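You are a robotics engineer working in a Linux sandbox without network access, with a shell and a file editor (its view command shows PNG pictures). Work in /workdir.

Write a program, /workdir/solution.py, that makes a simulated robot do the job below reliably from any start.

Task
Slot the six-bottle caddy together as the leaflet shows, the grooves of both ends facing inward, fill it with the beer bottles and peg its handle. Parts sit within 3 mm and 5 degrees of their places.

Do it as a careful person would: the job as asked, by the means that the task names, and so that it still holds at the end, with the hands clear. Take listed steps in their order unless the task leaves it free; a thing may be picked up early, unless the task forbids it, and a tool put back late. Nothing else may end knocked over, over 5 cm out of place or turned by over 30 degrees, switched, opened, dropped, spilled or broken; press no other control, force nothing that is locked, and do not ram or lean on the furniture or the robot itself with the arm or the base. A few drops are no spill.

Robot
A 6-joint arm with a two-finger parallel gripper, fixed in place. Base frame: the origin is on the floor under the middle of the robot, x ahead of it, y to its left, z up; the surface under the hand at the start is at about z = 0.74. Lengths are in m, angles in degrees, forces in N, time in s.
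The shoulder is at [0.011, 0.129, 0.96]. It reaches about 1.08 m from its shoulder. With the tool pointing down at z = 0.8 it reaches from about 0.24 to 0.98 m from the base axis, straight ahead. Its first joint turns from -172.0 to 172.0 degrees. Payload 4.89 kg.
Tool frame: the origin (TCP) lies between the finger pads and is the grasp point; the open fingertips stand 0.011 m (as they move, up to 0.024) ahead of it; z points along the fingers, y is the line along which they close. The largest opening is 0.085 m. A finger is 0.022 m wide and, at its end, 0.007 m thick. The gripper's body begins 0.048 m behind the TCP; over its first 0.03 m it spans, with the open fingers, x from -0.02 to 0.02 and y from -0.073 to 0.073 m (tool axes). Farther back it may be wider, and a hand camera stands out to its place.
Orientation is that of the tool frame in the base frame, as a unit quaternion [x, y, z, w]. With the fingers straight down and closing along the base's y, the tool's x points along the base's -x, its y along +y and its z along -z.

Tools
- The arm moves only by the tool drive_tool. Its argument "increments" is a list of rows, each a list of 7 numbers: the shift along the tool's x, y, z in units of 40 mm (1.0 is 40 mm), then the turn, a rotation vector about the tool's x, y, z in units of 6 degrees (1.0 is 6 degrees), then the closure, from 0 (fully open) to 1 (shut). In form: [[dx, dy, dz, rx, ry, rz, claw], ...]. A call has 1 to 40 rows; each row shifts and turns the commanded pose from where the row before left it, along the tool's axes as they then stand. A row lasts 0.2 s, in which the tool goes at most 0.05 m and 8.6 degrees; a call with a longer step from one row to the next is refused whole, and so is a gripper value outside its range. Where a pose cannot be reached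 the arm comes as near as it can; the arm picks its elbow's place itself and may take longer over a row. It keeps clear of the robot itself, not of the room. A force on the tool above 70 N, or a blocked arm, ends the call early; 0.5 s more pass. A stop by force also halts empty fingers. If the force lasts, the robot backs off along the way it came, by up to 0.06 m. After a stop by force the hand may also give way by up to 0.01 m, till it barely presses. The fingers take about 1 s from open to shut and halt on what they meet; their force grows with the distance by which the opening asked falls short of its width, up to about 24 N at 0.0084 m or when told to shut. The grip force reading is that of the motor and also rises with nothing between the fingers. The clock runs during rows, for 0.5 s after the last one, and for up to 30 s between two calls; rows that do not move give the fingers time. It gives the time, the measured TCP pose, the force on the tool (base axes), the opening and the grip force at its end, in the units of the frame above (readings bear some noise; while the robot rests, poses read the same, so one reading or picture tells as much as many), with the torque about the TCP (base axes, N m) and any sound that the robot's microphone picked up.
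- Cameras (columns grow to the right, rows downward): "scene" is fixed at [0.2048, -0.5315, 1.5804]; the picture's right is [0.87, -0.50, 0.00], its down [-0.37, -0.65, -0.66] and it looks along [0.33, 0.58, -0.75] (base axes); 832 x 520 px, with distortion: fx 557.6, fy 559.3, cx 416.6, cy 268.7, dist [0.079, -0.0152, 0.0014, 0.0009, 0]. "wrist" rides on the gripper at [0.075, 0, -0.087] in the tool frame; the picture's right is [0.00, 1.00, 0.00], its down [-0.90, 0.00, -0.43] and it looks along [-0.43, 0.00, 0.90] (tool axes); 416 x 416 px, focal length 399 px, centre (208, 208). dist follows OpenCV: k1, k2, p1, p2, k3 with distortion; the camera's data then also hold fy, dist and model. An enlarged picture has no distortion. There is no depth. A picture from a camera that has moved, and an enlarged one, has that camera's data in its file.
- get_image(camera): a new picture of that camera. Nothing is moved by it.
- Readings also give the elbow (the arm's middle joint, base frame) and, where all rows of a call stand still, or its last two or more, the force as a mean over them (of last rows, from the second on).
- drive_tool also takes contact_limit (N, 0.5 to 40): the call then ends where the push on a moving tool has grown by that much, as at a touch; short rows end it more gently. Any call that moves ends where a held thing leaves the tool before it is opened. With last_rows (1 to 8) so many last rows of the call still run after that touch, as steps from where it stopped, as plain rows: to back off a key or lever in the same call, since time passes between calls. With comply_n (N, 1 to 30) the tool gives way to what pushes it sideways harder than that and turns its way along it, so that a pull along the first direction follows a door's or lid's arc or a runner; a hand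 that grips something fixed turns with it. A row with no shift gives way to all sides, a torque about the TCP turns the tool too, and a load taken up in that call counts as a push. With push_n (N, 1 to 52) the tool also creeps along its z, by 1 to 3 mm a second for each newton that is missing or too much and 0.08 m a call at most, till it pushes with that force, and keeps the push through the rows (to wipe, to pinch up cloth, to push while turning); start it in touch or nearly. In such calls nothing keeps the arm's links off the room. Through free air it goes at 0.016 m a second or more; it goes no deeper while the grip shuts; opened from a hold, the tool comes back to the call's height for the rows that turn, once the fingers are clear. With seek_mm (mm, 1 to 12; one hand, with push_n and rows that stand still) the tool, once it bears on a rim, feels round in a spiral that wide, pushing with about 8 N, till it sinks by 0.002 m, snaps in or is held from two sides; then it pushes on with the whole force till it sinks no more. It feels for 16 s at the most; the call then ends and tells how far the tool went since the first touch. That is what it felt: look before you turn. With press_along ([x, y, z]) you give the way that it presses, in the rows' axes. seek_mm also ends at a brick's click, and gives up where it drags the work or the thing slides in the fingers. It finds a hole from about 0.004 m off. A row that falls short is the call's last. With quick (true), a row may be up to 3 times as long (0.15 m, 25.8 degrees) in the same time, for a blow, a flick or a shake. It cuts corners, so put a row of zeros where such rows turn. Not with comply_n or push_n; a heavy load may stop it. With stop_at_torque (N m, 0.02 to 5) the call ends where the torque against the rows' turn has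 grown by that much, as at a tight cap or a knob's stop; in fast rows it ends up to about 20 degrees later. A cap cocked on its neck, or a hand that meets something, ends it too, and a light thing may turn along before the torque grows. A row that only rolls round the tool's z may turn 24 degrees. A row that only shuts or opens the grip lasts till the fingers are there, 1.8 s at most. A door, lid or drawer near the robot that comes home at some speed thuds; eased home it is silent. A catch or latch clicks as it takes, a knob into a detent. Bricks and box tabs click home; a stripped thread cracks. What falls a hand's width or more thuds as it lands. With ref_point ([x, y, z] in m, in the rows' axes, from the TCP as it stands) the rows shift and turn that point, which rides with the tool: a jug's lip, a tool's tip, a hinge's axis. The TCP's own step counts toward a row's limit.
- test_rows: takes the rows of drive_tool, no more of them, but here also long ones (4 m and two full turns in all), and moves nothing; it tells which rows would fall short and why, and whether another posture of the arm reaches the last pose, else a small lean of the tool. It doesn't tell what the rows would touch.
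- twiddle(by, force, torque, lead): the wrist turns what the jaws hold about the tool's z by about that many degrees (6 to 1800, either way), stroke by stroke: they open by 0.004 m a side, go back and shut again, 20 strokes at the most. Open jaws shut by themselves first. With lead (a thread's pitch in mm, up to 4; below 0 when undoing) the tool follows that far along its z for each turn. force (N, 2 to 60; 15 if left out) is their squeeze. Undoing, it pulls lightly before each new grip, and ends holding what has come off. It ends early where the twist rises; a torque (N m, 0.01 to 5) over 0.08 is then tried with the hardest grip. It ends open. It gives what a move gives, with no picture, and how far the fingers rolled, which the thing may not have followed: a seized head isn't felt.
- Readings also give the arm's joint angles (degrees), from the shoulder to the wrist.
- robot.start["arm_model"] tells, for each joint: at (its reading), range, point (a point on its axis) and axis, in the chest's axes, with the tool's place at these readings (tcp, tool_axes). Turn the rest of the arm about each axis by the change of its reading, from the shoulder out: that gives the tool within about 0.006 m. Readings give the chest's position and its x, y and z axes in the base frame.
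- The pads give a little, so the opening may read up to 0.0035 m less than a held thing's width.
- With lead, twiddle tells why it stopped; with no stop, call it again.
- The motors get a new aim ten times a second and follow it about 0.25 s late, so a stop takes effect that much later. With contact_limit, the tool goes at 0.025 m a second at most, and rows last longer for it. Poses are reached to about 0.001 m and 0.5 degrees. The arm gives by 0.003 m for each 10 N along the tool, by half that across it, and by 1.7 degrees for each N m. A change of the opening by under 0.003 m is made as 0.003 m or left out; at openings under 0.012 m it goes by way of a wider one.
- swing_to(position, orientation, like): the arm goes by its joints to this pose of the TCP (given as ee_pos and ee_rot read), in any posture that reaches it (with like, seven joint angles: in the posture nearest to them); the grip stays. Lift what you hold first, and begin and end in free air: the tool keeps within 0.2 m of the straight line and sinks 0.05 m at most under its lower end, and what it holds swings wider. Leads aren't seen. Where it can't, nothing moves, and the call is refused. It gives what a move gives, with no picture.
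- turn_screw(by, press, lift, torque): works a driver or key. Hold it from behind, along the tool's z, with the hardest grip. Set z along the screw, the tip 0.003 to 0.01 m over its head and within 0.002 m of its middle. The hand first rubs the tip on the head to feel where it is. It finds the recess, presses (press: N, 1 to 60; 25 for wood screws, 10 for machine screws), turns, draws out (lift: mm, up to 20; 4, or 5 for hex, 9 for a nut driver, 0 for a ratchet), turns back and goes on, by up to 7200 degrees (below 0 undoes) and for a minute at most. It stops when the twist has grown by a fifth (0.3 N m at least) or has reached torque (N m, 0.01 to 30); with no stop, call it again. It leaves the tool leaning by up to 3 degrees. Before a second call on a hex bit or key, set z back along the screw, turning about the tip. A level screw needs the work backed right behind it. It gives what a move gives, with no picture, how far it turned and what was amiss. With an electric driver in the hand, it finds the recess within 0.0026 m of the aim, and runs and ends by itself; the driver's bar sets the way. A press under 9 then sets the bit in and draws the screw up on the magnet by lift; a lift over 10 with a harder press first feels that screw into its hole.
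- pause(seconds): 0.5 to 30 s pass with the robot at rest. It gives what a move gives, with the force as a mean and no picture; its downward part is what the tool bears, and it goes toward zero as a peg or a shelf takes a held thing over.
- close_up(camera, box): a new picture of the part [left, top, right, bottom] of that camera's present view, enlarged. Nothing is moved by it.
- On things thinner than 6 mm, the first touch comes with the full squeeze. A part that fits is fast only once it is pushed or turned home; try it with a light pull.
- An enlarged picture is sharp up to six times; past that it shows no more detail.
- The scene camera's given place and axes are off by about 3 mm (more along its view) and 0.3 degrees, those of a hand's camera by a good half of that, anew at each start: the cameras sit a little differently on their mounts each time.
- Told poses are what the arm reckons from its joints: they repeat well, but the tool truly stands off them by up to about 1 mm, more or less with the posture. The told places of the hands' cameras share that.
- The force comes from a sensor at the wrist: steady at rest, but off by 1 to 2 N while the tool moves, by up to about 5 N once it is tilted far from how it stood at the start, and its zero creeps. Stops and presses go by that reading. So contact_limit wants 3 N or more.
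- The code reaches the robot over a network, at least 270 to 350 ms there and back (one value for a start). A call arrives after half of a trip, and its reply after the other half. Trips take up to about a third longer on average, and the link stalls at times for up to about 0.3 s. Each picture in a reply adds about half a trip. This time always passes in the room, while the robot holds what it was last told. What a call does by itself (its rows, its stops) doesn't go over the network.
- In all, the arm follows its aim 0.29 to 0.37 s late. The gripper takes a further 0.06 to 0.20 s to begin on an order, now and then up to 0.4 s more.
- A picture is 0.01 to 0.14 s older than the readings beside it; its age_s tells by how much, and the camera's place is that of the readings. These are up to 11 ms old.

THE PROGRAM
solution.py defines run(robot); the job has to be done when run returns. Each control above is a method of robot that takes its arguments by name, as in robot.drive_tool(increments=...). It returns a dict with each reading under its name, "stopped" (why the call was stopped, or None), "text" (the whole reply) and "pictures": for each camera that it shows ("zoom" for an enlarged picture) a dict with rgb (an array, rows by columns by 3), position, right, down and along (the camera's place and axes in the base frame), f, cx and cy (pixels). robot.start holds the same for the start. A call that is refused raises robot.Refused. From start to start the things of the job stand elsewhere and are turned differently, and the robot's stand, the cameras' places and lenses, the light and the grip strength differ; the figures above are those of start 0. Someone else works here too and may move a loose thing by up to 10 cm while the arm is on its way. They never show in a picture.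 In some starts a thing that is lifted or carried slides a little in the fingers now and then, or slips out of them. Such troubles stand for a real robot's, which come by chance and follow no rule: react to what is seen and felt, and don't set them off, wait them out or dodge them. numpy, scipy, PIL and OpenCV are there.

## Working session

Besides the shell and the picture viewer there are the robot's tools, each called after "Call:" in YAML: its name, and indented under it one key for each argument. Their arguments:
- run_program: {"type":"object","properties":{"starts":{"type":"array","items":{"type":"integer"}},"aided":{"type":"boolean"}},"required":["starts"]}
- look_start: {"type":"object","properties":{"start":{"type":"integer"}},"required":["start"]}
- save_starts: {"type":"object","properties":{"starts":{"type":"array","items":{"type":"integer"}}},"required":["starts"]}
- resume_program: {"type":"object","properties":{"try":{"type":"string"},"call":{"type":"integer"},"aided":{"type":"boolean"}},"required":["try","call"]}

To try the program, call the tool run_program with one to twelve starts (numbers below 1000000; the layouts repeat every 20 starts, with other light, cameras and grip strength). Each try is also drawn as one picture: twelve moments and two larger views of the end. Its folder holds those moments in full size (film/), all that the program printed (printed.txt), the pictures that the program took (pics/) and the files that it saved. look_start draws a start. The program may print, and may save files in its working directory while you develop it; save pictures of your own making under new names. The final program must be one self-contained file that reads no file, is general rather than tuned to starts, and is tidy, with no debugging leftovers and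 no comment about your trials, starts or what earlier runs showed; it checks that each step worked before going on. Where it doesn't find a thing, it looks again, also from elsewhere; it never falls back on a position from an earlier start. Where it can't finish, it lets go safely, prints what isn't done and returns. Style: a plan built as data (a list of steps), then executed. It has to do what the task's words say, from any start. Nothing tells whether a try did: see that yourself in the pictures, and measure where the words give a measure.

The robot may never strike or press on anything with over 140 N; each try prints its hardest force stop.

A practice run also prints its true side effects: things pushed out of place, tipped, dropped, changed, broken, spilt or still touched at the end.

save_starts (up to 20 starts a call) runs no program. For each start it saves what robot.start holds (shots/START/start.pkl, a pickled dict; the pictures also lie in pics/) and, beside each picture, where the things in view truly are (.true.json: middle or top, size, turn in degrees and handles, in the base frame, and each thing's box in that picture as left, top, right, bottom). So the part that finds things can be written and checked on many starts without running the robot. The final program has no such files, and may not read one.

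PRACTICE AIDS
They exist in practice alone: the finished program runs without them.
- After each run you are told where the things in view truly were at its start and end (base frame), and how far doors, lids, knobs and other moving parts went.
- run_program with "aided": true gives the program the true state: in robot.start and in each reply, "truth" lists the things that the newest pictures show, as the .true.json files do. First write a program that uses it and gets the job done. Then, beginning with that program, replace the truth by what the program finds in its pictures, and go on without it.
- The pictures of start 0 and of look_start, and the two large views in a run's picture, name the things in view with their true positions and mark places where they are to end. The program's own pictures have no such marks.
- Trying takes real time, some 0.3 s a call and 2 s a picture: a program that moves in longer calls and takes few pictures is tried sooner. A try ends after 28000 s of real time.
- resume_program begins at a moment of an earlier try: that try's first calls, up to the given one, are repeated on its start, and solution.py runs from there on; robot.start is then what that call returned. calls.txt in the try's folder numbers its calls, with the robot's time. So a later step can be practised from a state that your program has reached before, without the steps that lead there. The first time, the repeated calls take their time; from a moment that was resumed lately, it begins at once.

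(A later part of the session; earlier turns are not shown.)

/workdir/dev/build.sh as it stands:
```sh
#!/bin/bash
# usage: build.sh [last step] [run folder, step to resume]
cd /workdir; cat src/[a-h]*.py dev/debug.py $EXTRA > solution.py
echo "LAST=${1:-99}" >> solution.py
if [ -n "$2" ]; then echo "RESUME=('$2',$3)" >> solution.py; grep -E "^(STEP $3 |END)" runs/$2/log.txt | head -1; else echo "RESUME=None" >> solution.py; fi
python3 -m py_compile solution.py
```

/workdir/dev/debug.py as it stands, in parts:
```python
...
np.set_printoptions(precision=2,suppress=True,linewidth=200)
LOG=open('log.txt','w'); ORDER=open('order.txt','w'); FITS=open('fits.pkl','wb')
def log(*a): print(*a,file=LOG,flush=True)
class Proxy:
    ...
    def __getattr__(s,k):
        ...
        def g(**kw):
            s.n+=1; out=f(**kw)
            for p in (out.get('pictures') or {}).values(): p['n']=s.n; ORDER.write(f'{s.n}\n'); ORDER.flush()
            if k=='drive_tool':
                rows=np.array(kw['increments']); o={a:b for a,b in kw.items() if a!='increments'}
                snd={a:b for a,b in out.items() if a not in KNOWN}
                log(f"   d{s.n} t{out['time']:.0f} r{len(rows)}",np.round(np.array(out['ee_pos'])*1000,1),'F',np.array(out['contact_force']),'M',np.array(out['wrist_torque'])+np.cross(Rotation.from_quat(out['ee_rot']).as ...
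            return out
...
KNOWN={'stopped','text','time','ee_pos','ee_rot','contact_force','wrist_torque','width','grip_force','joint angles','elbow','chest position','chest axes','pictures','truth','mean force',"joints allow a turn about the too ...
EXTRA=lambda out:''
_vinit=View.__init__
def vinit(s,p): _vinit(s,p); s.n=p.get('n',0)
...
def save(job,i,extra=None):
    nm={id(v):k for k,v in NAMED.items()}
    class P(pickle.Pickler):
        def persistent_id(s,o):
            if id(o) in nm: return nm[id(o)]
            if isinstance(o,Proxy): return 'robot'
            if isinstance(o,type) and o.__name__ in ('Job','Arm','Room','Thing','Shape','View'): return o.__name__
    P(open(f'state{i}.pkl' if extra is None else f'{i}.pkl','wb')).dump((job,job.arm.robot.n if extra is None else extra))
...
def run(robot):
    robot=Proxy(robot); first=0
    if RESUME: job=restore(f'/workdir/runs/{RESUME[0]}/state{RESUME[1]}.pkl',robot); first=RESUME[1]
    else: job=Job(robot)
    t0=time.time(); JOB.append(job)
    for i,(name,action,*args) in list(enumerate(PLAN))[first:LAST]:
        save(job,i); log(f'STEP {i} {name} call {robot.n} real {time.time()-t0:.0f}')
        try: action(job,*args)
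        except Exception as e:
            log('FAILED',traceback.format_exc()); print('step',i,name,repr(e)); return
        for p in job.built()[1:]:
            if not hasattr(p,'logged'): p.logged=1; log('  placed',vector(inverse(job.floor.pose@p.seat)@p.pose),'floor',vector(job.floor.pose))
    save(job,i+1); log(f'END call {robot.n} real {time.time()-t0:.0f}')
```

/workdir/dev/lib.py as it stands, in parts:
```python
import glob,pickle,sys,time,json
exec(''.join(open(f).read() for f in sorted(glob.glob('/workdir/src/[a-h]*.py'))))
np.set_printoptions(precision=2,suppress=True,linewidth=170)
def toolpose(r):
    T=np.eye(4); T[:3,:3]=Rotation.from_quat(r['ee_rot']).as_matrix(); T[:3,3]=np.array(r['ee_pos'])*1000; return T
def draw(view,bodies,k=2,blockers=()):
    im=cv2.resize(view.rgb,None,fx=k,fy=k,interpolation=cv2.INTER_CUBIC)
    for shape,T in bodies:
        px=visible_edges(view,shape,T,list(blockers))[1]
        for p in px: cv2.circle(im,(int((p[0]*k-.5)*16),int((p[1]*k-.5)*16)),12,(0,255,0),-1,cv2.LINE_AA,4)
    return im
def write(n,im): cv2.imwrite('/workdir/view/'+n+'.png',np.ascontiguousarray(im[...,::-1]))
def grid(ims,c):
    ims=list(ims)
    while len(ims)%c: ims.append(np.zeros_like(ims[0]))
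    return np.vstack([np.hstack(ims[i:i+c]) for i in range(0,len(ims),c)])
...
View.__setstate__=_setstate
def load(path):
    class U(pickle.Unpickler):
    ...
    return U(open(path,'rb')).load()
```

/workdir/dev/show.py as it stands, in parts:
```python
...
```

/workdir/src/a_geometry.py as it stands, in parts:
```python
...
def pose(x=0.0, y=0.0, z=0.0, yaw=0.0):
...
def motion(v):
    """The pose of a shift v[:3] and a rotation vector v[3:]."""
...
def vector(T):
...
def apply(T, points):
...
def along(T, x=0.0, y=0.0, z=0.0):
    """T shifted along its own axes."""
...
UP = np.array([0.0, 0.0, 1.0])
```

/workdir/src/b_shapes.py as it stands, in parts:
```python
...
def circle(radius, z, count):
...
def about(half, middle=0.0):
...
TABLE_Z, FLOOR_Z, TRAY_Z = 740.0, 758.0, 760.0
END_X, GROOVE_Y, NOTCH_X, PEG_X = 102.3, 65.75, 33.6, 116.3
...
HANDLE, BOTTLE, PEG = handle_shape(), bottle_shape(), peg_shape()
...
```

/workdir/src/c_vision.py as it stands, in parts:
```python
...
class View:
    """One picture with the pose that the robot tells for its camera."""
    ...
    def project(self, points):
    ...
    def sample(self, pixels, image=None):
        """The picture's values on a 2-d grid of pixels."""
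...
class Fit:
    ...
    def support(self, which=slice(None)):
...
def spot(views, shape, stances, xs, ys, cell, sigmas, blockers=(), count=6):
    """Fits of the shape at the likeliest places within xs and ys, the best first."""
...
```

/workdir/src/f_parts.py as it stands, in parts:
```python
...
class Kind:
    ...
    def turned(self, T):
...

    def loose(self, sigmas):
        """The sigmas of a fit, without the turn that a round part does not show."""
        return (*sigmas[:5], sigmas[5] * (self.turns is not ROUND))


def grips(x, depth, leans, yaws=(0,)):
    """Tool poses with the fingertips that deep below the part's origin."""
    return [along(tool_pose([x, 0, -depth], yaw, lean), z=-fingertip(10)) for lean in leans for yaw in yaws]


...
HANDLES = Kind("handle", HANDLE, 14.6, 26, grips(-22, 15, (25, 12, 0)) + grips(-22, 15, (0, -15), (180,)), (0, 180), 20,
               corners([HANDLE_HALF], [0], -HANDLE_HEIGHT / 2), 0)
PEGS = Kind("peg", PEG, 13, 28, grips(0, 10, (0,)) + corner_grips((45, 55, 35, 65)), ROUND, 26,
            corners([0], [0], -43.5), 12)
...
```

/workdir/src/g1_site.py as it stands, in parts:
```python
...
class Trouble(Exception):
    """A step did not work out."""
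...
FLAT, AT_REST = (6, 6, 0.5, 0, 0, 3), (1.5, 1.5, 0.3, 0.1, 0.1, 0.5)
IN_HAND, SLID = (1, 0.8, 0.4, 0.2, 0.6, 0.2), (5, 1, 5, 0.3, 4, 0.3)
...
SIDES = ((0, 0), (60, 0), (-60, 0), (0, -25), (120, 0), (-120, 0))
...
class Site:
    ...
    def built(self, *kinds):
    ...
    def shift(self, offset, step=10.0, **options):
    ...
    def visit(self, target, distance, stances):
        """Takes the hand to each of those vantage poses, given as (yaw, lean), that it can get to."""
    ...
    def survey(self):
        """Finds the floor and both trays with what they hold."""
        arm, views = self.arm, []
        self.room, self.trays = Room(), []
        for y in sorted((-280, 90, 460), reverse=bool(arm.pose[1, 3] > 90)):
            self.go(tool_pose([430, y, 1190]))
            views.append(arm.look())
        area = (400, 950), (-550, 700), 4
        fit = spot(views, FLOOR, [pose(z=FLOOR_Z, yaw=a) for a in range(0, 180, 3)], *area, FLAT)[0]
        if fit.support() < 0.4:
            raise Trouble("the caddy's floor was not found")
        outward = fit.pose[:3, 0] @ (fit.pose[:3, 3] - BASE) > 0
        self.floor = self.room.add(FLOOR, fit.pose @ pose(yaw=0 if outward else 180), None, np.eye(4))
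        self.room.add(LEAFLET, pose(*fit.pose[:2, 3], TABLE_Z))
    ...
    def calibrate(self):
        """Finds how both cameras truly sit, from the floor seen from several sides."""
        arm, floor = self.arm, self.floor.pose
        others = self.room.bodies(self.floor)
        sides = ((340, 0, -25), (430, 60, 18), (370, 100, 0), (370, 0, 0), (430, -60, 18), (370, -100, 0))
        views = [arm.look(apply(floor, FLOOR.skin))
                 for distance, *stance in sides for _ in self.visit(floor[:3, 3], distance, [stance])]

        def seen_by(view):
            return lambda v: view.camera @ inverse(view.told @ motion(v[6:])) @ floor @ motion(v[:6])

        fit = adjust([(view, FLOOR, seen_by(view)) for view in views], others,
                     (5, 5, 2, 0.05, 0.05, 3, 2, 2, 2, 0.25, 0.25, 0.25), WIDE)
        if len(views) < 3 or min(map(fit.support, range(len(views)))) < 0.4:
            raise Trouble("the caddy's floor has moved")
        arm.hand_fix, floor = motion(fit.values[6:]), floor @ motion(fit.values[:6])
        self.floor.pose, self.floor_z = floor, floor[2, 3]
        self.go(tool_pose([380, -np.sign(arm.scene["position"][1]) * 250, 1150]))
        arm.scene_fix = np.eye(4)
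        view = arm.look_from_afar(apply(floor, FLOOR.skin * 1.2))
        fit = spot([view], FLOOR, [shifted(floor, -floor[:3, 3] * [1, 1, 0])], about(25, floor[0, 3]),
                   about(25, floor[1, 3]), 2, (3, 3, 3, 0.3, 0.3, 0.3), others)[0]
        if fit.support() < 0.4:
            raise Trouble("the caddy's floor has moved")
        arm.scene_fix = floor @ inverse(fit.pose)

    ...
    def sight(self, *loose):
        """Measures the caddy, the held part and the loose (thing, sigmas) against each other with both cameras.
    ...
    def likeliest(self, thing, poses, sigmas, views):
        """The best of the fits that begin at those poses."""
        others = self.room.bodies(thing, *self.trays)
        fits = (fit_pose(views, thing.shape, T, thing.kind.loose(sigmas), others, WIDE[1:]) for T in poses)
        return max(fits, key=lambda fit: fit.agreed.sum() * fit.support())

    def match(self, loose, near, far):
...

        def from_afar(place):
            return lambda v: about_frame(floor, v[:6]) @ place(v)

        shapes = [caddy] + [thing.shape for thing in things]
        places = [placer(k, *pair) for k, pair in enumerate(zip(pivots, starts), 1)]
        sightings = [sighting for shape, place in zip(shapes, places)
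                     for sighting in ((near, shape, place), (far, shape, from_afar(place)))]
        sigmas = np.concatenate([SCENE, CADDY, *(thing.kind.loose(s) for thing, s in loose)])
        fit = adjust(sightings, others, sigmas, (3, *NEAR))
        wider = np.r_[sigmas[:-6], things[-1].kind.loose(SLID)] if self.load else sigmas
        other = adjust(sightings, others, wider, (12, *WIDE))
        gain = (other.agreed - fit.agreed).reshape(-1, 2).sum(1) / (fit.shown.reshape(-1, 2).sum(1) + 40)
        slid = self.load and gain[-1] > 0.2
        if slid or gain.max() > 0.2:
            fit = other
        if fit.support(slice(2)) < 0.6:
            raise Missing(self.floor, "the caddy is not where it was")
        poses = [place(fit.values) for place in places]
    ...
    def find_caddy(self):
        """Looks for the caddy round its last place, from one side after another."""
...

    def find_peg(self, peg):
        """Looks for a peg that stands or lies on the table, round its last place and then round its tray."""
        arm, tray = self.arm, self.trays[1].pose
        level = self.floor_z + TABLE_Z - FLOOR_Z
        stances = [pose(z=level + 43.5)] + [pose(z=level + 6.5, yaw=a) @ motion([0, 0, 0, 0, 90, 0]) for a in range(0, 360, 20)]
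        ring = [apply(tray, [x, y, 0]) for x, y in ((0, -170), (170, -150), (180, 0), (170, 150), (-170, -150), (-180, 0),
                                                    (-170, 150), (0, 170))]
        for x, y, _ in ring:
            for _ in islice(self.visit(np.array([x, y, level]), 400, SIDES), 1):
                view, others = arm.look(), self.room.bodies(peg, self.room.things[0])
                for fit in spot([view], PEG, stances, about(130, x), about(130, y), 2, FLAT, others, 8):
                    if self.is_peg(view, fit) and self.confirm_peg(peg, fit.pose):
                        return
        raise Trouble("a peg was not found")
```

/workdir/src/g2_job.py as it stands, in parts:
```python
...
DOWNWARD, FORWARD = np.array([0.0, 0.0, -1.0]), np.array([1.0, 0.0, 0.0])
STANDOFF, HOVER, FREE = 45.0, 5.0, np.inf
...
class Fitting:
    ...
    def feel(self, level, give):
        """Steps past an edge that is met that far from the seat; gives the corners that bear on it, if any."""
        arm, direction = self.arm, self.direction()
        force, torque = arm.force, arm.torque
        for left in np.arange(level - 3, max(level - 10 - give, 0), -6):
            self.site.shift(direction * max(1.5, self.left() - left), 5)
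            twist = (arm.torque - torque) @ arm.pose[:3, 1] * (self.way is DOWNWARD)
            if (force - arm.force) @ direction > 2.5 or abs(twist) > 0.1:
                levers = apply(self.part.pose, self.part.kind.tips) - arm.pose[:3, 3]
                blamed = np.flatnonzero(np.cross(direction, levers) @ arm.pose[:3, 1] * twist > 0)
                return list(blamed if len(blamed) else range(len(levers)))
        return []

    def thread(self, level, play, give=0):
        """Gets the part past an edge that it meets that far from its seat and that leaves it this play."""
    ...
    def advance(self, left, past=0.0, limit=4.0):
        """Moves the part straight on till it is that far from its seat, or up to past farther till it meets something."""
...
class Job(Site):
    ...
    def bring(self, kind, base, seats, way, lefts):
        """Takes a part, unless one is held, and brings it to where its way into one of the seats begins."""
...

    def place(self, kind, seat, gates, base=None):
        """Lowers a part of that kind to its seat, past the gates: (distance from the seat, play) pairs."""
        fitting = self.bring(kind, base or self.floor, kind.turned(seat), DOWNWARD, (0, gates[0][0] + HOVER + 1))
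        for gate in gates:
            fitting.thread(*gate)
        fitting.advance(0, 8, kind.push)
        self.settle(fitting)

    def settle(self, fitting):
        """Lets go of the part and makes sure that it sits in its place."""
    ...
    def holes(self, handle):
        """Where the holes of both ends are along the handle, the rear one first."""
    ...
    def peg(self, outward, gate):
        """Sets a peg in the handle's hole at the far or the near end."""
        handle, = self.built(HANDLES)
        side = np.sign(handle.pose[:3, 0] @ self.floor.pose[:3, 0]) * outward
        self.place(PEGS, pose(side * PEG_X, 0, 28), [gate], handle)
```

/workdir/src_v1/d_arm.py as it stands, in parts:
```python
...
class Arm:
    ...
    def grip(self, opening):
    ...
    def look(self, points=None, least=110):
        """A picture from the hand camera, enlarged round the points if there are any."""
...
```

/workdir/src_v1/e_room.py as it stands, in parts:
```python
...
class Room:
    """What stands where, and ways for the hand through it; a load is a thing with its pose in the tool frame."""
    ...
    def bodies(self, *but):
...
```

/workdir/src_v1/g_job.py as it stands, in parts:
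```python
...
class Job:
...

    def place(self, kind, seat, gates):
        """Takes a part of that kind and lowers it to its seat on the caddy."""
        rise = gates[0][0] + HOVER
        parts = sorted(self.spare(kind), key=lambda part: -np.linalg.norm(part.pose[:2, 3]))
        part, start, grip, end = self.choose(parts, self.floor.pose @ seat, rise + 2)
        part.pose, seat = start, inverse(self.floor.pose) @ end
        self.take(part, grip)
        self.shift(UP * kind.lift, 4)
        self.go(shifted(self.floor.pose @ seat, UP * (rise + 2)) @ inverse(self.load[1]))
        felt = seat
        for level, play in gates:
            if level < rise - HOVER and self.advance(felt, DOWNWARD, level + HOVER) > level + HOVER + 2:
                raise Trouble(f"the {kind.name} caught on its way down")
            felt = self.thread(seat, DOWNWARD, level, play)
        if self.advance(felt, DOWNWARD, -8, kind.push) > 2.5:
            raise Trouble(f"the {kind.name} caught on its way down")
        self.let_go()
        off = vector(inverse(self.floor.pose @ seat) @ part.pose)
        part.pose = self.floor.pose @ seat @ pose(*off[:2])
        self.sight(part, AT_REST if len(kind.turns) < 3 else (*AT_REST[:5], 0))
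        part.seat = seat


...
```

```bash
cd /workdir && awk '/^STEP 19/,0' runs/022_start0/log.txt | grep -v '^    ' | grep -v "  fit" | cut -c1-210 | sed 's/array//g'; grep "  fit" runs/022_start0/log.txt | sed -n '5,6p;$p' | cut -c1-280
```

```text
STEP 19 handle, second end call 502 real 0
  holes [ -2.96 208.43] [-100.75   -0.02   -0.61   -0.07    0.04    0.02] [([-0.13, -0.03,  0.03,  0.03, -1.68, -0.1 ]), ([ 0.29,  0.1 ,  0.03, -0.01, -0.55, -0.12])]
   d507 t1067 r39 [596.8  68.2 999.4] F [ 0.9 -1.4  0.9] M [-0.03  0.    0.03] w26.0    
   d509 t1071 r10 [597.7  68.6 954.4] F [ 1.3 -2.1  0.1] M [-0.03 -0.    0.02] w26.0 {'contact_limit': 6}   
   d511 t1073 r1 [597.7  68.6 954.6] F [ 1.4 -1.9  0.2] M [-0.04  0.    0.04] w14.7    
   d514 t1078 r4 [597.5  69.6 955.6] F [ 0.2 -0.9  0.5] M [ 0.   -0.04  0.03] w14.7    
  align 515 [ 0.42 -0.36  0.63]
   d516 t1083 r15 [650.8  97.1 954.2] F [ 0.4 -1.6  0.3] M [-0.09  0.01  0.08] w14.7 {'contact_limit': 4.0}   
  advance 39.0 -> 38.8
   d519 t1088 r4 [650.8  97.1 955.1] F [ 0.5 -1.6 -0.2] M [-0.02 -0.04  0.03] w14.7    
  align 519 [-0.47 -0.19  0.25]
   d520 t1089 r2 [659.2 101.3 955.2] F [-0.4 -0.9 -0.2] M [-0.02 -0.05  0.04] w14.7    
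   d521 t1090 r2 [662.6 103.1 954.8] F [ 1.  -1.6  0.7] M [-0.01 -0.05  0.03] w14.7    
   d522 t1092 r2 [670.  106.5 955.3] F [ 0.8 -2.3 -0.4] M [-0.15 -0.08  0.02] w14.7    
  feel [] level 34.0 left 18.1 miss [-18.1   -0.75   0.46] felt [0. 0. 0. 0. 0. 0.]
   d523 t1093 r2 [675.  109.4 955.1] F [ 0.5 -2.8  0.1] M [-0.16 -0.11  0.01] w14.7 {'contact_limit': 4.0}   
  advance 12.0 -> 12.3
   d524 t1094 r1 [675.2 109.4 954.8] F [ 0.5 -0.8  5. ] M [-0.05  0.05  0.02] w14.7    
   d525 t1096 r5 [684.8 114.3 954.9] F [ 0.8 -2.2  2.6] M [-0.08 -0.06  0.01] w14.7 {'contact_limit': 4.0} stopped in row 5: the force on the tool changed by as much a {'stopped in row 5': "the force on the too
  advance 0.0 -> 1.3
  holes [-96.9  108.39] left 1.2858125633491682 [([ 0.14,  0.25,  0.22, -0.02, -1.59, -0.07]), ([-0.16, -0.01,  0.26, -0.01,  1.37, -0.05])]
   d528 t1101 r2 [687.5 115.5 954.7] F [ 1.1 -1.9  2. ] M [-0.06 -0.17  0.06] w14.7 {'contact_limit': 4} stopped in row 2: the force on the tool changed by as much a {'stopped in row 2': "the force on the tool 
  holes [-106.24  105.95] left -1.7898215320830673 [([ 0.84,  0.05, -0.08, -0.05, -2.03, -0.23]), ([-0.53,  0.18, -0.09, -0.01, -0.52, -0.02])]
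   d531 t1106 r1 [686.5 115.4 954.7] F [ 1.7 -2.1  5.1] M [-0.16 -0.11  0.03] w14.7    
  holes [-105.83  105.95] left -0.4584864880953319 [([ 0.25, -0.01, -0.05, -0.03, -1.4 ,  0.01]), ([ 0.05,  0.26, -0.04, -0.01, -1.01, -0.03])]
   d534 t1111 r1 [686.4 115.5 954.8] F [ 1.2 -0.8  0.4] M [-0.01 -0.01  0.02] w26.0    
   d535 t1113 r6 [686.1 115.3 998. ] F [ 0.4 -1.6 -0.6] M [-0.01 -0.02  0.01] w26.0    
  holes [-104.41  106.11] [-0.11  0.65 -0.7  -0.23 -0.56 -0.41] [([ 0.12,  0.22,  0.17,  0.02, -1.26, -0.02]), ([ 0.09, -0.01,  0.19, -0.03, -0.72, -0.08])]
STEP 20 peg call 537 real 103
  choose [ 620.67 -130.39  789.32] grip [0] roll 3
   d538 t1125 r37 [ 621.9 -130.9  846.1] F [ 0.5 -1.7  1. ] M [-0.02 -0.    0.02] w26.0    
   d540 t1128 r9 [ 622.3 -131.1  802.4] F [ 0.9 -1.3  1.1] M [-0.03  0.    0.01] w26.0 {'contact_limit': 6}   
   d542 t1130 r1 [ 622.3 -131.1  802.5] F [ 1.1 -1.4  1.2] M [-0.02  0.    0.01] w12.8    
   d543 t1132 r7 [ 621.9 -130.9  827.5] F [ 0.7 -0.8 -0.7] M [-0.03 -0.01  0.  ] w12.8    
   d544 t1139 r25 [ 732.7  136.7 1031.8] F [ 0.6 -1.4  0.5] M [-0.01 -0.02  0.02] w12.8    
   d547 t1143 r4 [ 731.2  138.8 1010.1] F [ 0.  -1.   0.5] M [-0.03  0.01  0.03] w12.8    
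  advance 20.5 -> 21.2
   d550 t1148 r4 [ 731.2  138.9 1009.2] F [ 0.2 -1.1  0.1] M [-0.04 -0.01  0.02] w12.8    
   d551 t1149 r4 [ 731.1  138.7 1009. ] F [ 0.2 -1.3 -0.4] M [-0.   -0.01  0.02] w12.8    
   d552 t1151 r4 [ 730.9  138.7 1009.2] F [-0.1 -1.4  1.3] M [-0.01 -0.03  0.03] w12.8    
  align 552 [ 0.23  0.28 -0.04]
   d553 t1152 r2 [ 731.1  138.4 1003.4] F [ 0.8 -1.3  4.8] M [0.01 0.01 0.03] w12.8    
  feel [0] level 15.5 left 14.7 miss [ 0.38 -0.02 14.66] felt [0. 0. 0. 0. 0. 0.]
   d554 t1154 r2 [ 730.9  138.8 1006.4] F [ 0.9 -0.5  0.6] M [-0.02  0.    0.02] w12.8    
   d557 t1159 r5 [ 730.5  138.  1009.7] F [ 0.5 -0.4  0.1] M [-0.03 -0.01  0.03] w12.8    
   d558 t1160 r4 [ 729.7  138.5 1009.1] F [ 0.5 -0.7  0.4] M [-0.02 -0.02  0.03] w12.8    
   d559 t1162 r4 [ 730.5  138.1 1009.1] F [ 0.9 -1.3  0.4] M [-0.02 -0.01  0.03] w12.8    
   d560 t1164 r4 [ 729.8  138.6 1009.3] F [-0.1 -1.4  0.3] M [-0.02 -0.02  0.02] w12.8    
   d561 t1166 r4 [ 730.4  138.1 1009.4] F [ 0.5 -1.4  0.8] M [-0.02 -0.    0.03] w12.8    
  align 561 [ 0.32 -0.14  0.2 ]
   d562 t1167 r2 [ 730.6  138.3 1003. ] F [ 0.9 -0.9  5. ] M [ 0.   -0.    0.03] w12.8    
  feel [0] level 15.5 left 14.3 miss [ 0.44  0.06 14.3 ] felt [-0.1  -0.19 -0.    0.    0.    0.07]
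   d563 t1169 r3 [ 730.6  138.  1007.2] F [-0.1 -0.6  0.5] M [-0.02 -0.01  0.02] w12.8    
   d566 t1174 r5 [ 728.4  138.2 1009.5] F [ 0.6 -1.4  0.2] M [-0.02 -0.01  0.03] w12.8    
   d568 t1176 r4 [ 729.8  138.7 1009.4] F [ 1.4 -0.9  0.5] M [-0.01  0.    0.03] w12.8    
  align 568 [0.06 0.2  0.2 ]
   d569 t1178 r2 [ 730.   138.5 1000.8] F [ 1.5 -1.5  0.6] M [-0.16 -0.1   0.03] w12.8    
  feel [0] level 15.5 left 12.1 miss [ 0.18  0.   12.1 ] felt [-0.81 -0.08  0.    0.    0.   -0.37]
   d570 t1179 r3 [ 730.   138.6 1009.3] F [-0.4 -1.1 -0.2] M [-0.02  0.01  0.01] w12.8    
   d573 t1184 r4 [ 728.7  136.9 1009.1] F [ 0.9 -0.4  0.2] M [-0.02  0.01  0.02] w12.8    
  align 574 [0.23 0.05 0.15]
   d575 t1186 r2 [ 728.9  137.1 1002.1] F [ 1.  -0.8  2.2] M [ 0.03 -0.09  0.02] w12.8    
   d576 t1187 r2 [729.2 137.  993.9] F [ 1.5 -0.3  0.6] M [-0.02 -0.    0.03] w12.8    
  feel [] level 15.5 left 5.3 miss [0.6  0.08 5.3 ] felt [-0.47 -0.68 -0.    0.    0.   -0.  ]
   d577 t1190 r8 [729.5 137.1 987.8] F [ 0.7 -0.7  1.4] M [-0.02 -0.04  0.02] w12.8 {'contact_limit': 12} stopped in row 8: the force on the tool changed by as much a {'stopped in row 8': "the force on the tool
  advance 0.0 -> -0.8
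   d578 t1192 r1 [729.5 137.1 987.8] F [ 0.6 -1.1  0.5] M [-0.02 -0.02  0.02] w27.9    
   d579 t1194 r6 [ 728.3  137.1 1032.4] F [ 0.7 -1.  -0.3] M [-0.03  0.    0.02] w27.9    
  placed [ 1.5   0.31  0.26 -0.01 -0.01 -0.15] floor [627.14  84.7  759.49   0.     0.01  27.37]
END call 581 real 208
  fit [512, 513] [-0.21 -0.94  0.43 -0.01  0.    0.12] [-0.05  0.07  0.   -0.01 -0.46  0.02] [ 0.07 -0.12 -0.    0.01  0.38 -0.02] [0.01 0.91 0.06 0.01 0.4  0.26] sup [0.83 0.97 0.   0.95 0.43 0.75 0.84 0.81] [223 340   0 121  49 214 119 135] 0.5s
  fit [512, 513] [-0.21 -0.88  0.46 -0.01  0.    0.11] [-0.04  0.07  0.   -0.02 -0.45 -0.  ] [ 0.07 -0.17 -0.01  0.03  0.37 -0.01] [ 0.65  0.83 -2.1   0.01  1.53  0.55] sup [0.83 0.98 0.   0.95 0.42 0.77 0.85 0.93] [222 340   0 128  48 212 120 134] 0.7s
  fit [580, 581] [ 0.25 -0.12  0.16  0.01  0.01  0.1 ] [-0.01 -0.23 -0.01  0.09 -1.04  0.08] [ 0.03  0.    0.   -0.    0.33 -0.  ] [ 0.75  0.81 -0.01 -0.    0.    0.  ] sup [0.7  0.93 0.81 0.9  0.   0.77 0.9  0.58] [171 471 128 184   0 238  46  33] 0.6s
```

```bash
cd /workdir && cat > dev/holds.py <<'E'
exec(open('/workdir/dev/lib.py').read())
import re
for run in sys.argv[1:]:
  R=glob.glob(f'/workdir/runs/{run}*')[0]+'/'
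  last=None
  for n in sorted(int(re.findall(r'match(\d+)',f)[0]) for f in glob.glob(R+'match*.pkl')):
    job,(loose,near,far)=load(R+f'match{n}.pkl')
    if not job.load: last=None; continue
    if last is None: job.gripped=g=job.load[1]; last=1
    job.gripped=g
    try: sup=job.match(loose,near,far)
    except Trouble as e: print(n,e); continue
    print(run,n,job.load[0].kind.name,vector(inverse(pose(z=14))@job.load[1]@inverse(g)@pose(z=14)),'%.2f'%sup[-1])
print(vector(job.arm.hand_fix))
E
python3 dev/holds.py 018 | awk '!s[$3$4]++ || NR%3==0'; sed -n 1,30p runs/018_start0/log.txt | grep -E "fit" | tail -4 | cut -c1-250
```

```text
018 29 end [ 0.1   0.89  0.17  0.31 -0.07 -0.  ] 0.88
018 50 end [-0.11  0.93  0.19  0.28  0.26 -0.05] 0.78
018 53 end [-0.06  1.01  0.19  0.25  0.2  -0.06] 0.78
018 74 maple slat [ 0.07  0.62  0.05  0.   -0.1  -0.02] 0.96
018 97 maple slat [-0.73  0.56  0.1   0.02  0.03 -0.  ] 0.98
018 122 red slat [-1.09  0.64  0.02 -0.   -0.21 -0.01] 0.91
018 125 red slat [ 0.28  0.64  0.02  0.   -0.01 -0.04] 0.91
018 174 maple slat [-0.15  0.65  0.02  0.   -0.08 -0.02] 0.95
018 200 maple slat [-0.41  0.57  0.04  0.01 -0.09 -0.07] 0.95
018 227 long divider [-0.01  0.67  0.16  0.06  0.26  0.14] 0.87
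018 246 long divider [-0.01  0.52  0.27  0.01 -0.07  0.01] 0.92
018 273 short divider [-0.54  0.73 -0.2   0.02  0.   -0.02] 0.68
018 276 short divider [-0.43  0.6  -0.26  0.01  0.03 -0.01] 0.89
018 304 short divider [-0.05  0.68  0.08  0.02 -0.01 -0.05] 0.92
018 329 bottle [-0.11  0.69 -0.22  0.32  0.7   0.  ] 0.86
018 332 bottle [-0.05  0.45 -0.12  0.18  0.67 -0.  ] 0.84
018 338 bottle [-0.09  0.67 -0.25  0.08  0.64  0.  ] 0.73
[ 0.35 -1.03 -2.02  0.08 -0.09 -0.01]
  fit [2, 4, 6] [ 0.69 -1.07 -0.01  0.    0.    0.35] sup [0.23 0.31 0.35] [ 24 418 130] 0.1s
  fit [2, 4, 6] [ 1.39 -2.86 -0.03  0.    0.    1.48] sup [0.   0.38 0.34] [  0 176 409] 0.1s
  fit [2, 4, 6] [-2.52 -1.59  0.04  0.    0.   -0.69] sup [0.26 0.31 0.  ] [180 355   2] 0.1s
  fit [8, 10, 12, 14, 16, 18] [-2.24  0.99  1.17  0.    0.01  0.  ] [ 0.35 -1.03 -2.02  0.08 -0.09 -0.01] sup [0.94 0.98 0.98 0.95 0.98 0.99] [414 429 420 423 422 386] 0.4s
```

```bash
cd /workdir && python3 dev/show.py 022 548 549 580 581; grep "  fit \[54" runs/022_start0/log.txt | cut -c1-300
```

```text
  fit [541] [ 0.14  0.45 -0.11  0.    0.    0.  ] sup [0.91] [62] 0.0s
  fit [545, 546] [-0.49  0.41  0.3  -0.01  0.   -0.08] [ 0.11 -0.34 -0.01  0.12  0.38  0.05] [ 0.01  0.09  0.01 -0.02  0.43 -0.04] [ 0.46  1.28 -0.05  0.   -0.02  0.24] [0.14 0.43 0.04 0.01 0.04 0.  ] sup [0.69 0.96 0.82 0.89 0.   0.76 0.69 0.83 0.82 0.65] [134 303 145 168   0 210  93 136  40  14] 0
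  fit [545, 546] [-0.55  0.4   0.27 -0.01  0.   -0.06] [ 0.1  -0.36 -0.01  0.12  0.41  0.04] [ 0.02  0.09  0.01 -0.02  0.43 -0.05] [ 0.43  1.26 -0.05  0.   -0.02  0.25] [-3.51  1.11  4.87 -0.02 -1.03  0.  ] sup [0.68 0.94 0.8  0.89 0.   0.78 0.63 0.85 0.62 0.14] [131 304 145 168   0 209  95 136  46 
  fit [548, 549] [-0.24  0.15  0.4  -0.01  0.   -0.04] [ 0.17 -0.12 -0.01  0.05  0.17  0.12] [ 0.04 -0.    0.   -0.    0.45 -0.02] [-0.64  0.22 -0.05 -0.    0.   -0.04] [ 0.23  0.52  0.02 -0.01  0.08  0.  ] sup [0.71 0.96 0.85 0.75 0.   0.78 0.85 0.85 0.85 0.6 ] [133 318 156 175   0 217  88 141  39 
  fit [548, 549] [-0.24  0.14  0.4  -0.01  0.   -0.03] [ 0.18 -0.14 -0.01  0.05  0.18  0.11] [ 0.04  0.03  0.01 -0.01  0.54 -0.02] [-0.62  0.19 -0.05  0.   -0.01 -0.03] [-1.56  0.56  2.35  0.02 -0.06  0.  ] sup [0.71 0.96 0.86 0.73 0.   0.77 0.76 0.87 0.74 0.1 ] [133 318 158 175   0 217  90 141  42 
```

View /workdir/view/p.png

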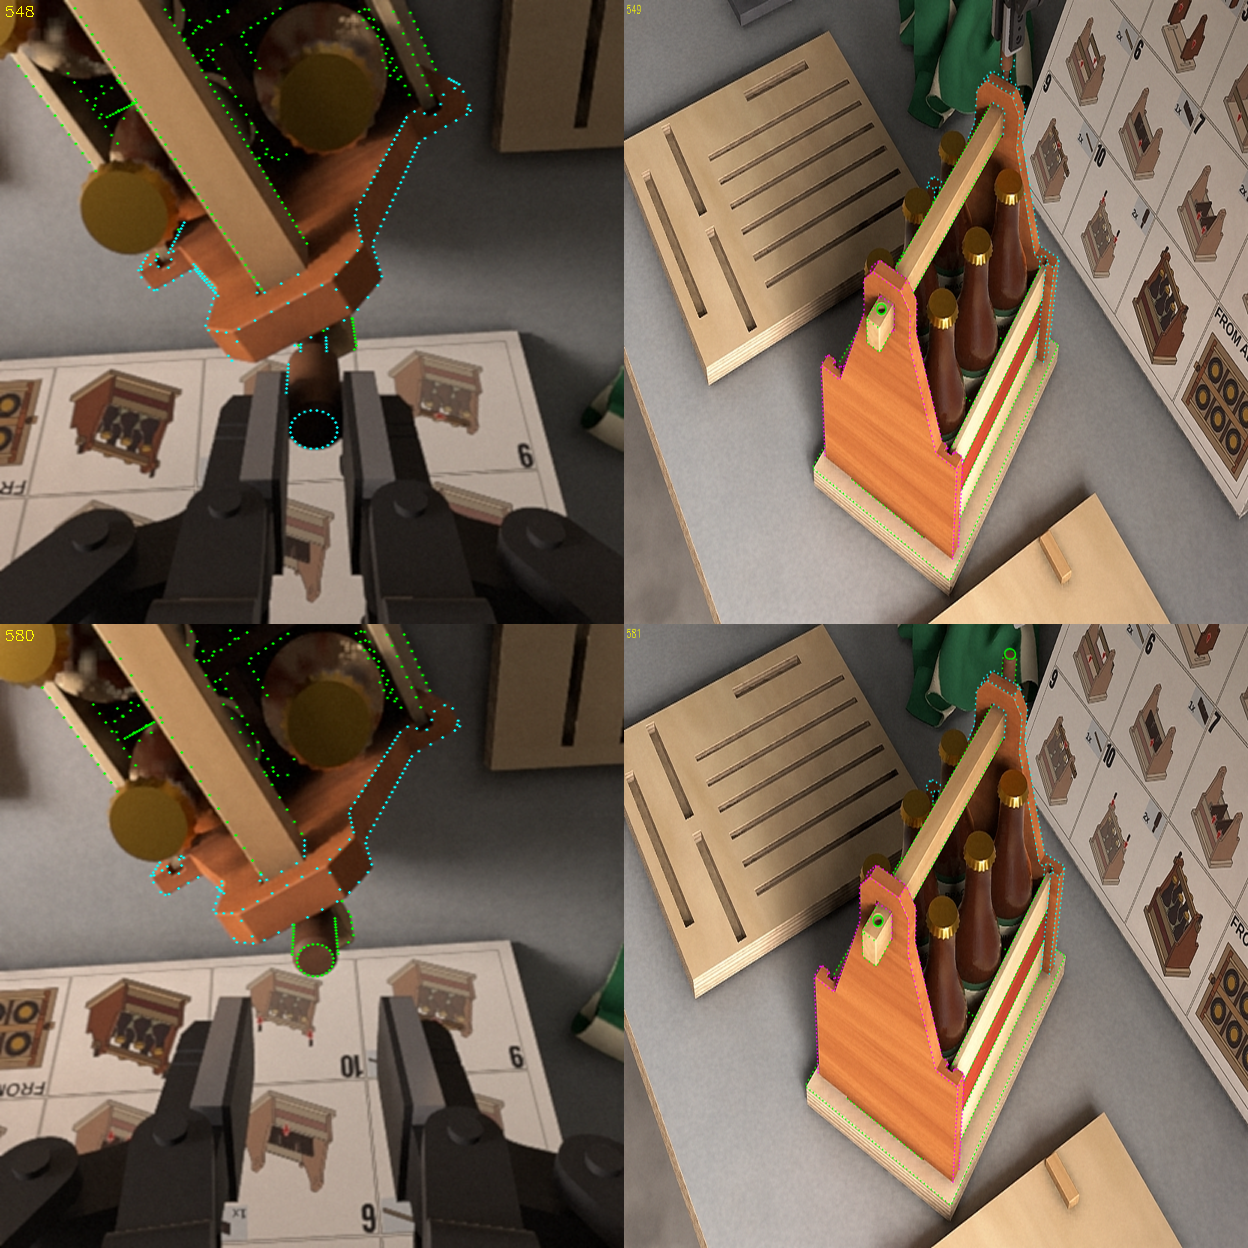

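```bash
cd /workdir && python3 - <<'E'
import re
p='src/f_parts.py'; s=open(p).read()
s=s[:s.index("\n    def loose(self")]+s[s.index("\n\ndef grips(x"):]
open(p,'w').write(s)
p='src/g1_site.py'; s=open(p).read()
s=s.replace("thing.kind.loose(sigmas)","sigmas").replace("thing.kind.loose(s) for thing, s in loose","s for _, s in loose").replace("things[-1].kind.loose(SLID)","SLID")
s=s.replace("sides = ((340, 0, -25), (430, 60, 18), (370, 100, 0), (370, 0, 0), (430, -60, 18), (370, -100, 0))",
 "sides = ((340, 0, -25), (430, 60, 18), (450, 100, 0), (220, 100, 0), (220, 0, 0), (220, -100, 0), (450, -100, 0),\n                 (430, -60, 18))")
old=s[s.index("    def find_peg"):]
new='''    def find_peg(self, peg):
        """Looks for a peg that stands or lies on the table, round its last place and then round its tray."""
        arm, level = self.arm, self.floor_z + TABLE_Z - FLOOR_Z
        stances = [pose(z=level + 43.5)] + [pose(z=level + 6.5, yaw=a) @ motion([0, 0, 0, 0, 90, 0])
                                            for a in range(0, 360, 20)]
        ring = apply(self.trays[1].pose, circle(200, 0, 8))
        places = sorted(ring, key=lambda place: np.linalg.norm(place - peg.pose[:3, 3]))
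        for sides, (x, y, _) in product((SIDES, SIDES[::-1]), places):
            for _ in islice(self.visit(np.array([x, y, level]), 380, sides), 1):
                view, others = arm.look(), self.room.bodies(peg, self.table)
                for fit in spot([view], PEG, stances, about(130, x), about(130, y), 2, FLAT, others, 12):
                    log('  peg?', view.n, fit.pose[:3, 3], '%.2f' % fit.support(), fit.shown, brown(view, fit.pose))
                    if fit.support() > 0.5 and brown(view, fit.pose) and self.confirm_peg(peg, fit.pose, view):
                        return
        raise Trouble("a peg was not found")

    def confirm_peg(self, peg, guess, view):
        """Takes the guess as the peg's pose if it holds from close by, from two sides."""
        points = apply(guess, PEG.skin)
        views = [self.arm.look(points, 160) for _ in islice(self.visit(points.mean(0), 260, SIDES[1:]), 2)]
        flipped = along(guess, z=-43.5) @ motion([0, 0, 0, 180, 0, 0])
        fit = self.likeliest(peg, [guess] + [flipped] * int(abs(guess[2, 2]) < 0.5), FLAT, [view, *views])
        log('  confirm', [v.n for v in views], fit.pose[:3, 3], fit.agreed / (fit.shown + 3))
        if len(views) == 2 and fit.support(slice(1, 3)) > 0.6:
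            peg.pose = fit.pose
        return peg.pose is fit.pose


def brown(view, T):
    """Whether the picture is brown where a peg at T has its head."""
    pixels = view.project(apply(T, np.outer([-8, -12, -16, -20], UP)))
    red, green, blue = np.median(view.sample(pixels[None])[0], axis=0)
    return 1.06 < red / green < 1.5 and 1.0 < green / blue < 1.35
'''
s=s.replace(old,new)
s=s.replace("self.room, self.trays = Room(), []\n","self.room, self.trays = Room(), []\n        self.table = self.room.things[0]\n")
open(p,'w').write(s)
p='src/g2_job.py'; s=open(p).read()
s=s.replace("kind.loose(sigmas)","sigmas")
s=s.replace("* (self.way is DOWNWARD)","* (len(self.part.kind.tips) > 1)")
s=s.replace('''    def place(self, kind, seat, gates, base=None):
        """Lowers a part of that kind to its seat, past the gates: (distance from the seat, play) pairs."""
        fitting = self.bring(kind, base or self.floor, kind.turned(seat), DOWNWARD, (0, gates[0][0] + HOVER + 1))
''','''    def place(self, kind, seat, gates):
        """Lowers a part of that kind to its seat, past the gates: (distance from the seat, play) pairs."""
        fitting = self.bring(kind, self.floor, kind.turned(seat), DOWNWARD, (0, gates[0][0] + HOVER + 1))
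''')
s=s.replace('''        self.place(PEGS, pose(side * PEG_X, 0, 28), [gate], handle)
''','''        seats = [pose(side * PEG_X, 0, 28, 90 * (1 + side) + yaw) for yaw in range(-75, 76, 25)]
        fitting = self.bring(PEGS, handle, seats, DOWNWARD, (0, gate[0] + HOVER + 1))
        fitting.sight()
        log('  holes', self.holes(handle), side)
        fitting.thread(*gate)
        fitting.advance(0, 8, PEGS.push)
        self.settle(fitting)

    def recover(self, trouble):
        """Gets clear and finds again what went missing."""
        if not self.load:
            self.arm.grip(max(self.arm.width, 30))
        if not self.built(HANDLES) or not self.load or self.load[0].kind is not HANDLES:
            self.shift(UP * 30, 5, contact_limit=10)
        thing = getattr(trouble, "thing", None)
        if thing is self.floor:
            self.find_caddy()
        elif thing and thing.kind is PEGS:
            self.find_peg(thing)
''')
open(p,'w').write(s)
p='dev/debug.py'; s=open(p).read()
old=s[s.index("        try: action(job,*args)"):s.index("        for p in job.built()[1:]")]
new='''        for attempt in range(4):
            try: action(job,*args); break
            except Trouble as e:
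                log('TROUBLE',robot.n,repr(e)); print(i,robot.n,e); save(job,f'trouble{robot.n}',i)
                robot.get_image(camera='wrist'); robot.get_image(camera='scene')
                if attempt==3 or 'slipped' in str(e): return
                try: job.recover(e)
                except Exception as e: log('FAILED',traceback.format_exc()); print(repr(e)); return
            except Exception as e:
                log('FAILED',traceback.format_exc()); print('step',i,name,repr(e)); return
'''
s=s.replace(old,new)
s=s.replace("EXTRA=lambda out:''","EXTRA=lambda out:''\n_print=print")
open(p,'w').write(s)
E
grep -n "loose(" src/*.py; dev/build.sh; python3 - <<'E'
import sys; sys.path.insert(0,'/workdir/dev')
exec(open('/workdir/dev/lib.py').read())
for n in range(20):
    st=pickle.load(open(f'/workdir/shots/{n}/start.pkl','rb')); v=View(st['pictures']['scene'])
    tr=json.load(open(glob.glob(f'/workdir/shots/{n}/pics/*scene.true.json')[0]))
    tr=tr if isinstance(tr,list) else tr.get('things',tr)
    out=[]
    for t in tr:
        if 'peg' in t['name']:
            b=t['box']; px=np.array([[[(b[0]+b[2])/2,(b[1]*.6+b[3]*.4)]]]); r,g,bl=v.sample(px)[0,0]; out.append('%.2f %.2f %.1f'%(r/g,g/bl,g))
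    print(n,out,end='; ')
E
```

```text
0 ['1.24 1.16 9.7']; 1 ['1.21 1.18 6.0', '1.23 1.24 5.2']; 2 ['1.29 1.29 5.3', '1.27 1.27 4.8']; 3 ['1.16 1.11 6.5', '1.25 1.20 5.2']; 4 ['1.22 1.15 10.5', '1.23 1.22 6.4']; 5 ['1.29 1.30 5.2', '1.29 1.24 5.4']; 6 ['1.33 1.19 5.4']; 7 ['1.30 1.26 5.8', '1.32 1.25 4.8']; 8 ['1.19 1.15 7.6', '1.14 1.09 6.5']; 9 ['1.16 1.14 8.2', '1.23 1.23 5.3']; 10 ['1.20 1.16 5.3', '1.22 1.19 5.0']; 11 ['1.20 1.14 10.7', '1.21 1.14 9.3']; 12 ['1.23 1.22 8.5', '1.21 1.20 6.6']; 13 ['1.11 1.05 9.8', '1.22 1.20 6.0']; 14 ['1.16 1.14 6.0', '1.20 1.26 5.0']; 15 ['1.21 1.19 6.5', '1.21 1.18 6.1']; 16 ['1.25 1.20 6.5', '1.23 1.19 5.6']; 17 ['1.24 1.19 4.3', '1.21 1.16 5.7']; 18 ['1.16 1.11 7.0', '1.19 1.15 5.9']; 19 ['1.22 1.17 8.8', '1.24 1.18 6.1']; 
```

```bash
cd /workdir && sed -i 's/1.0 < green \/ blue < 1.35/1.0 < green \/ blue < 1.45/' src/g1_site.py && python3 - <<'E'
p='dev/debug.py'; s=open(p).read()
s=s.replace("            if k=='drive_tool':","            if out.get('pictures') and out.get('truth'): pickle.dump((s.n,out['ee_pos'],out['ee_rot'],out['truth']),TRUTH); TRUTH.flush()\n            if k=='drive_tool':")
s=s.replace("FITS=open('fits.pkl','wb')","FITS=open('fits.pkl','wb'); TRUTH=open('truth.pkl','wb')")
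open(p,'w').write(s)
E
dev/build.sh; df -h /workdir | tail -1; du -sh runs; nproc
```

```text
/dev/vda        252G  2.8G   79G   4% /
1.4G	runs
2
```

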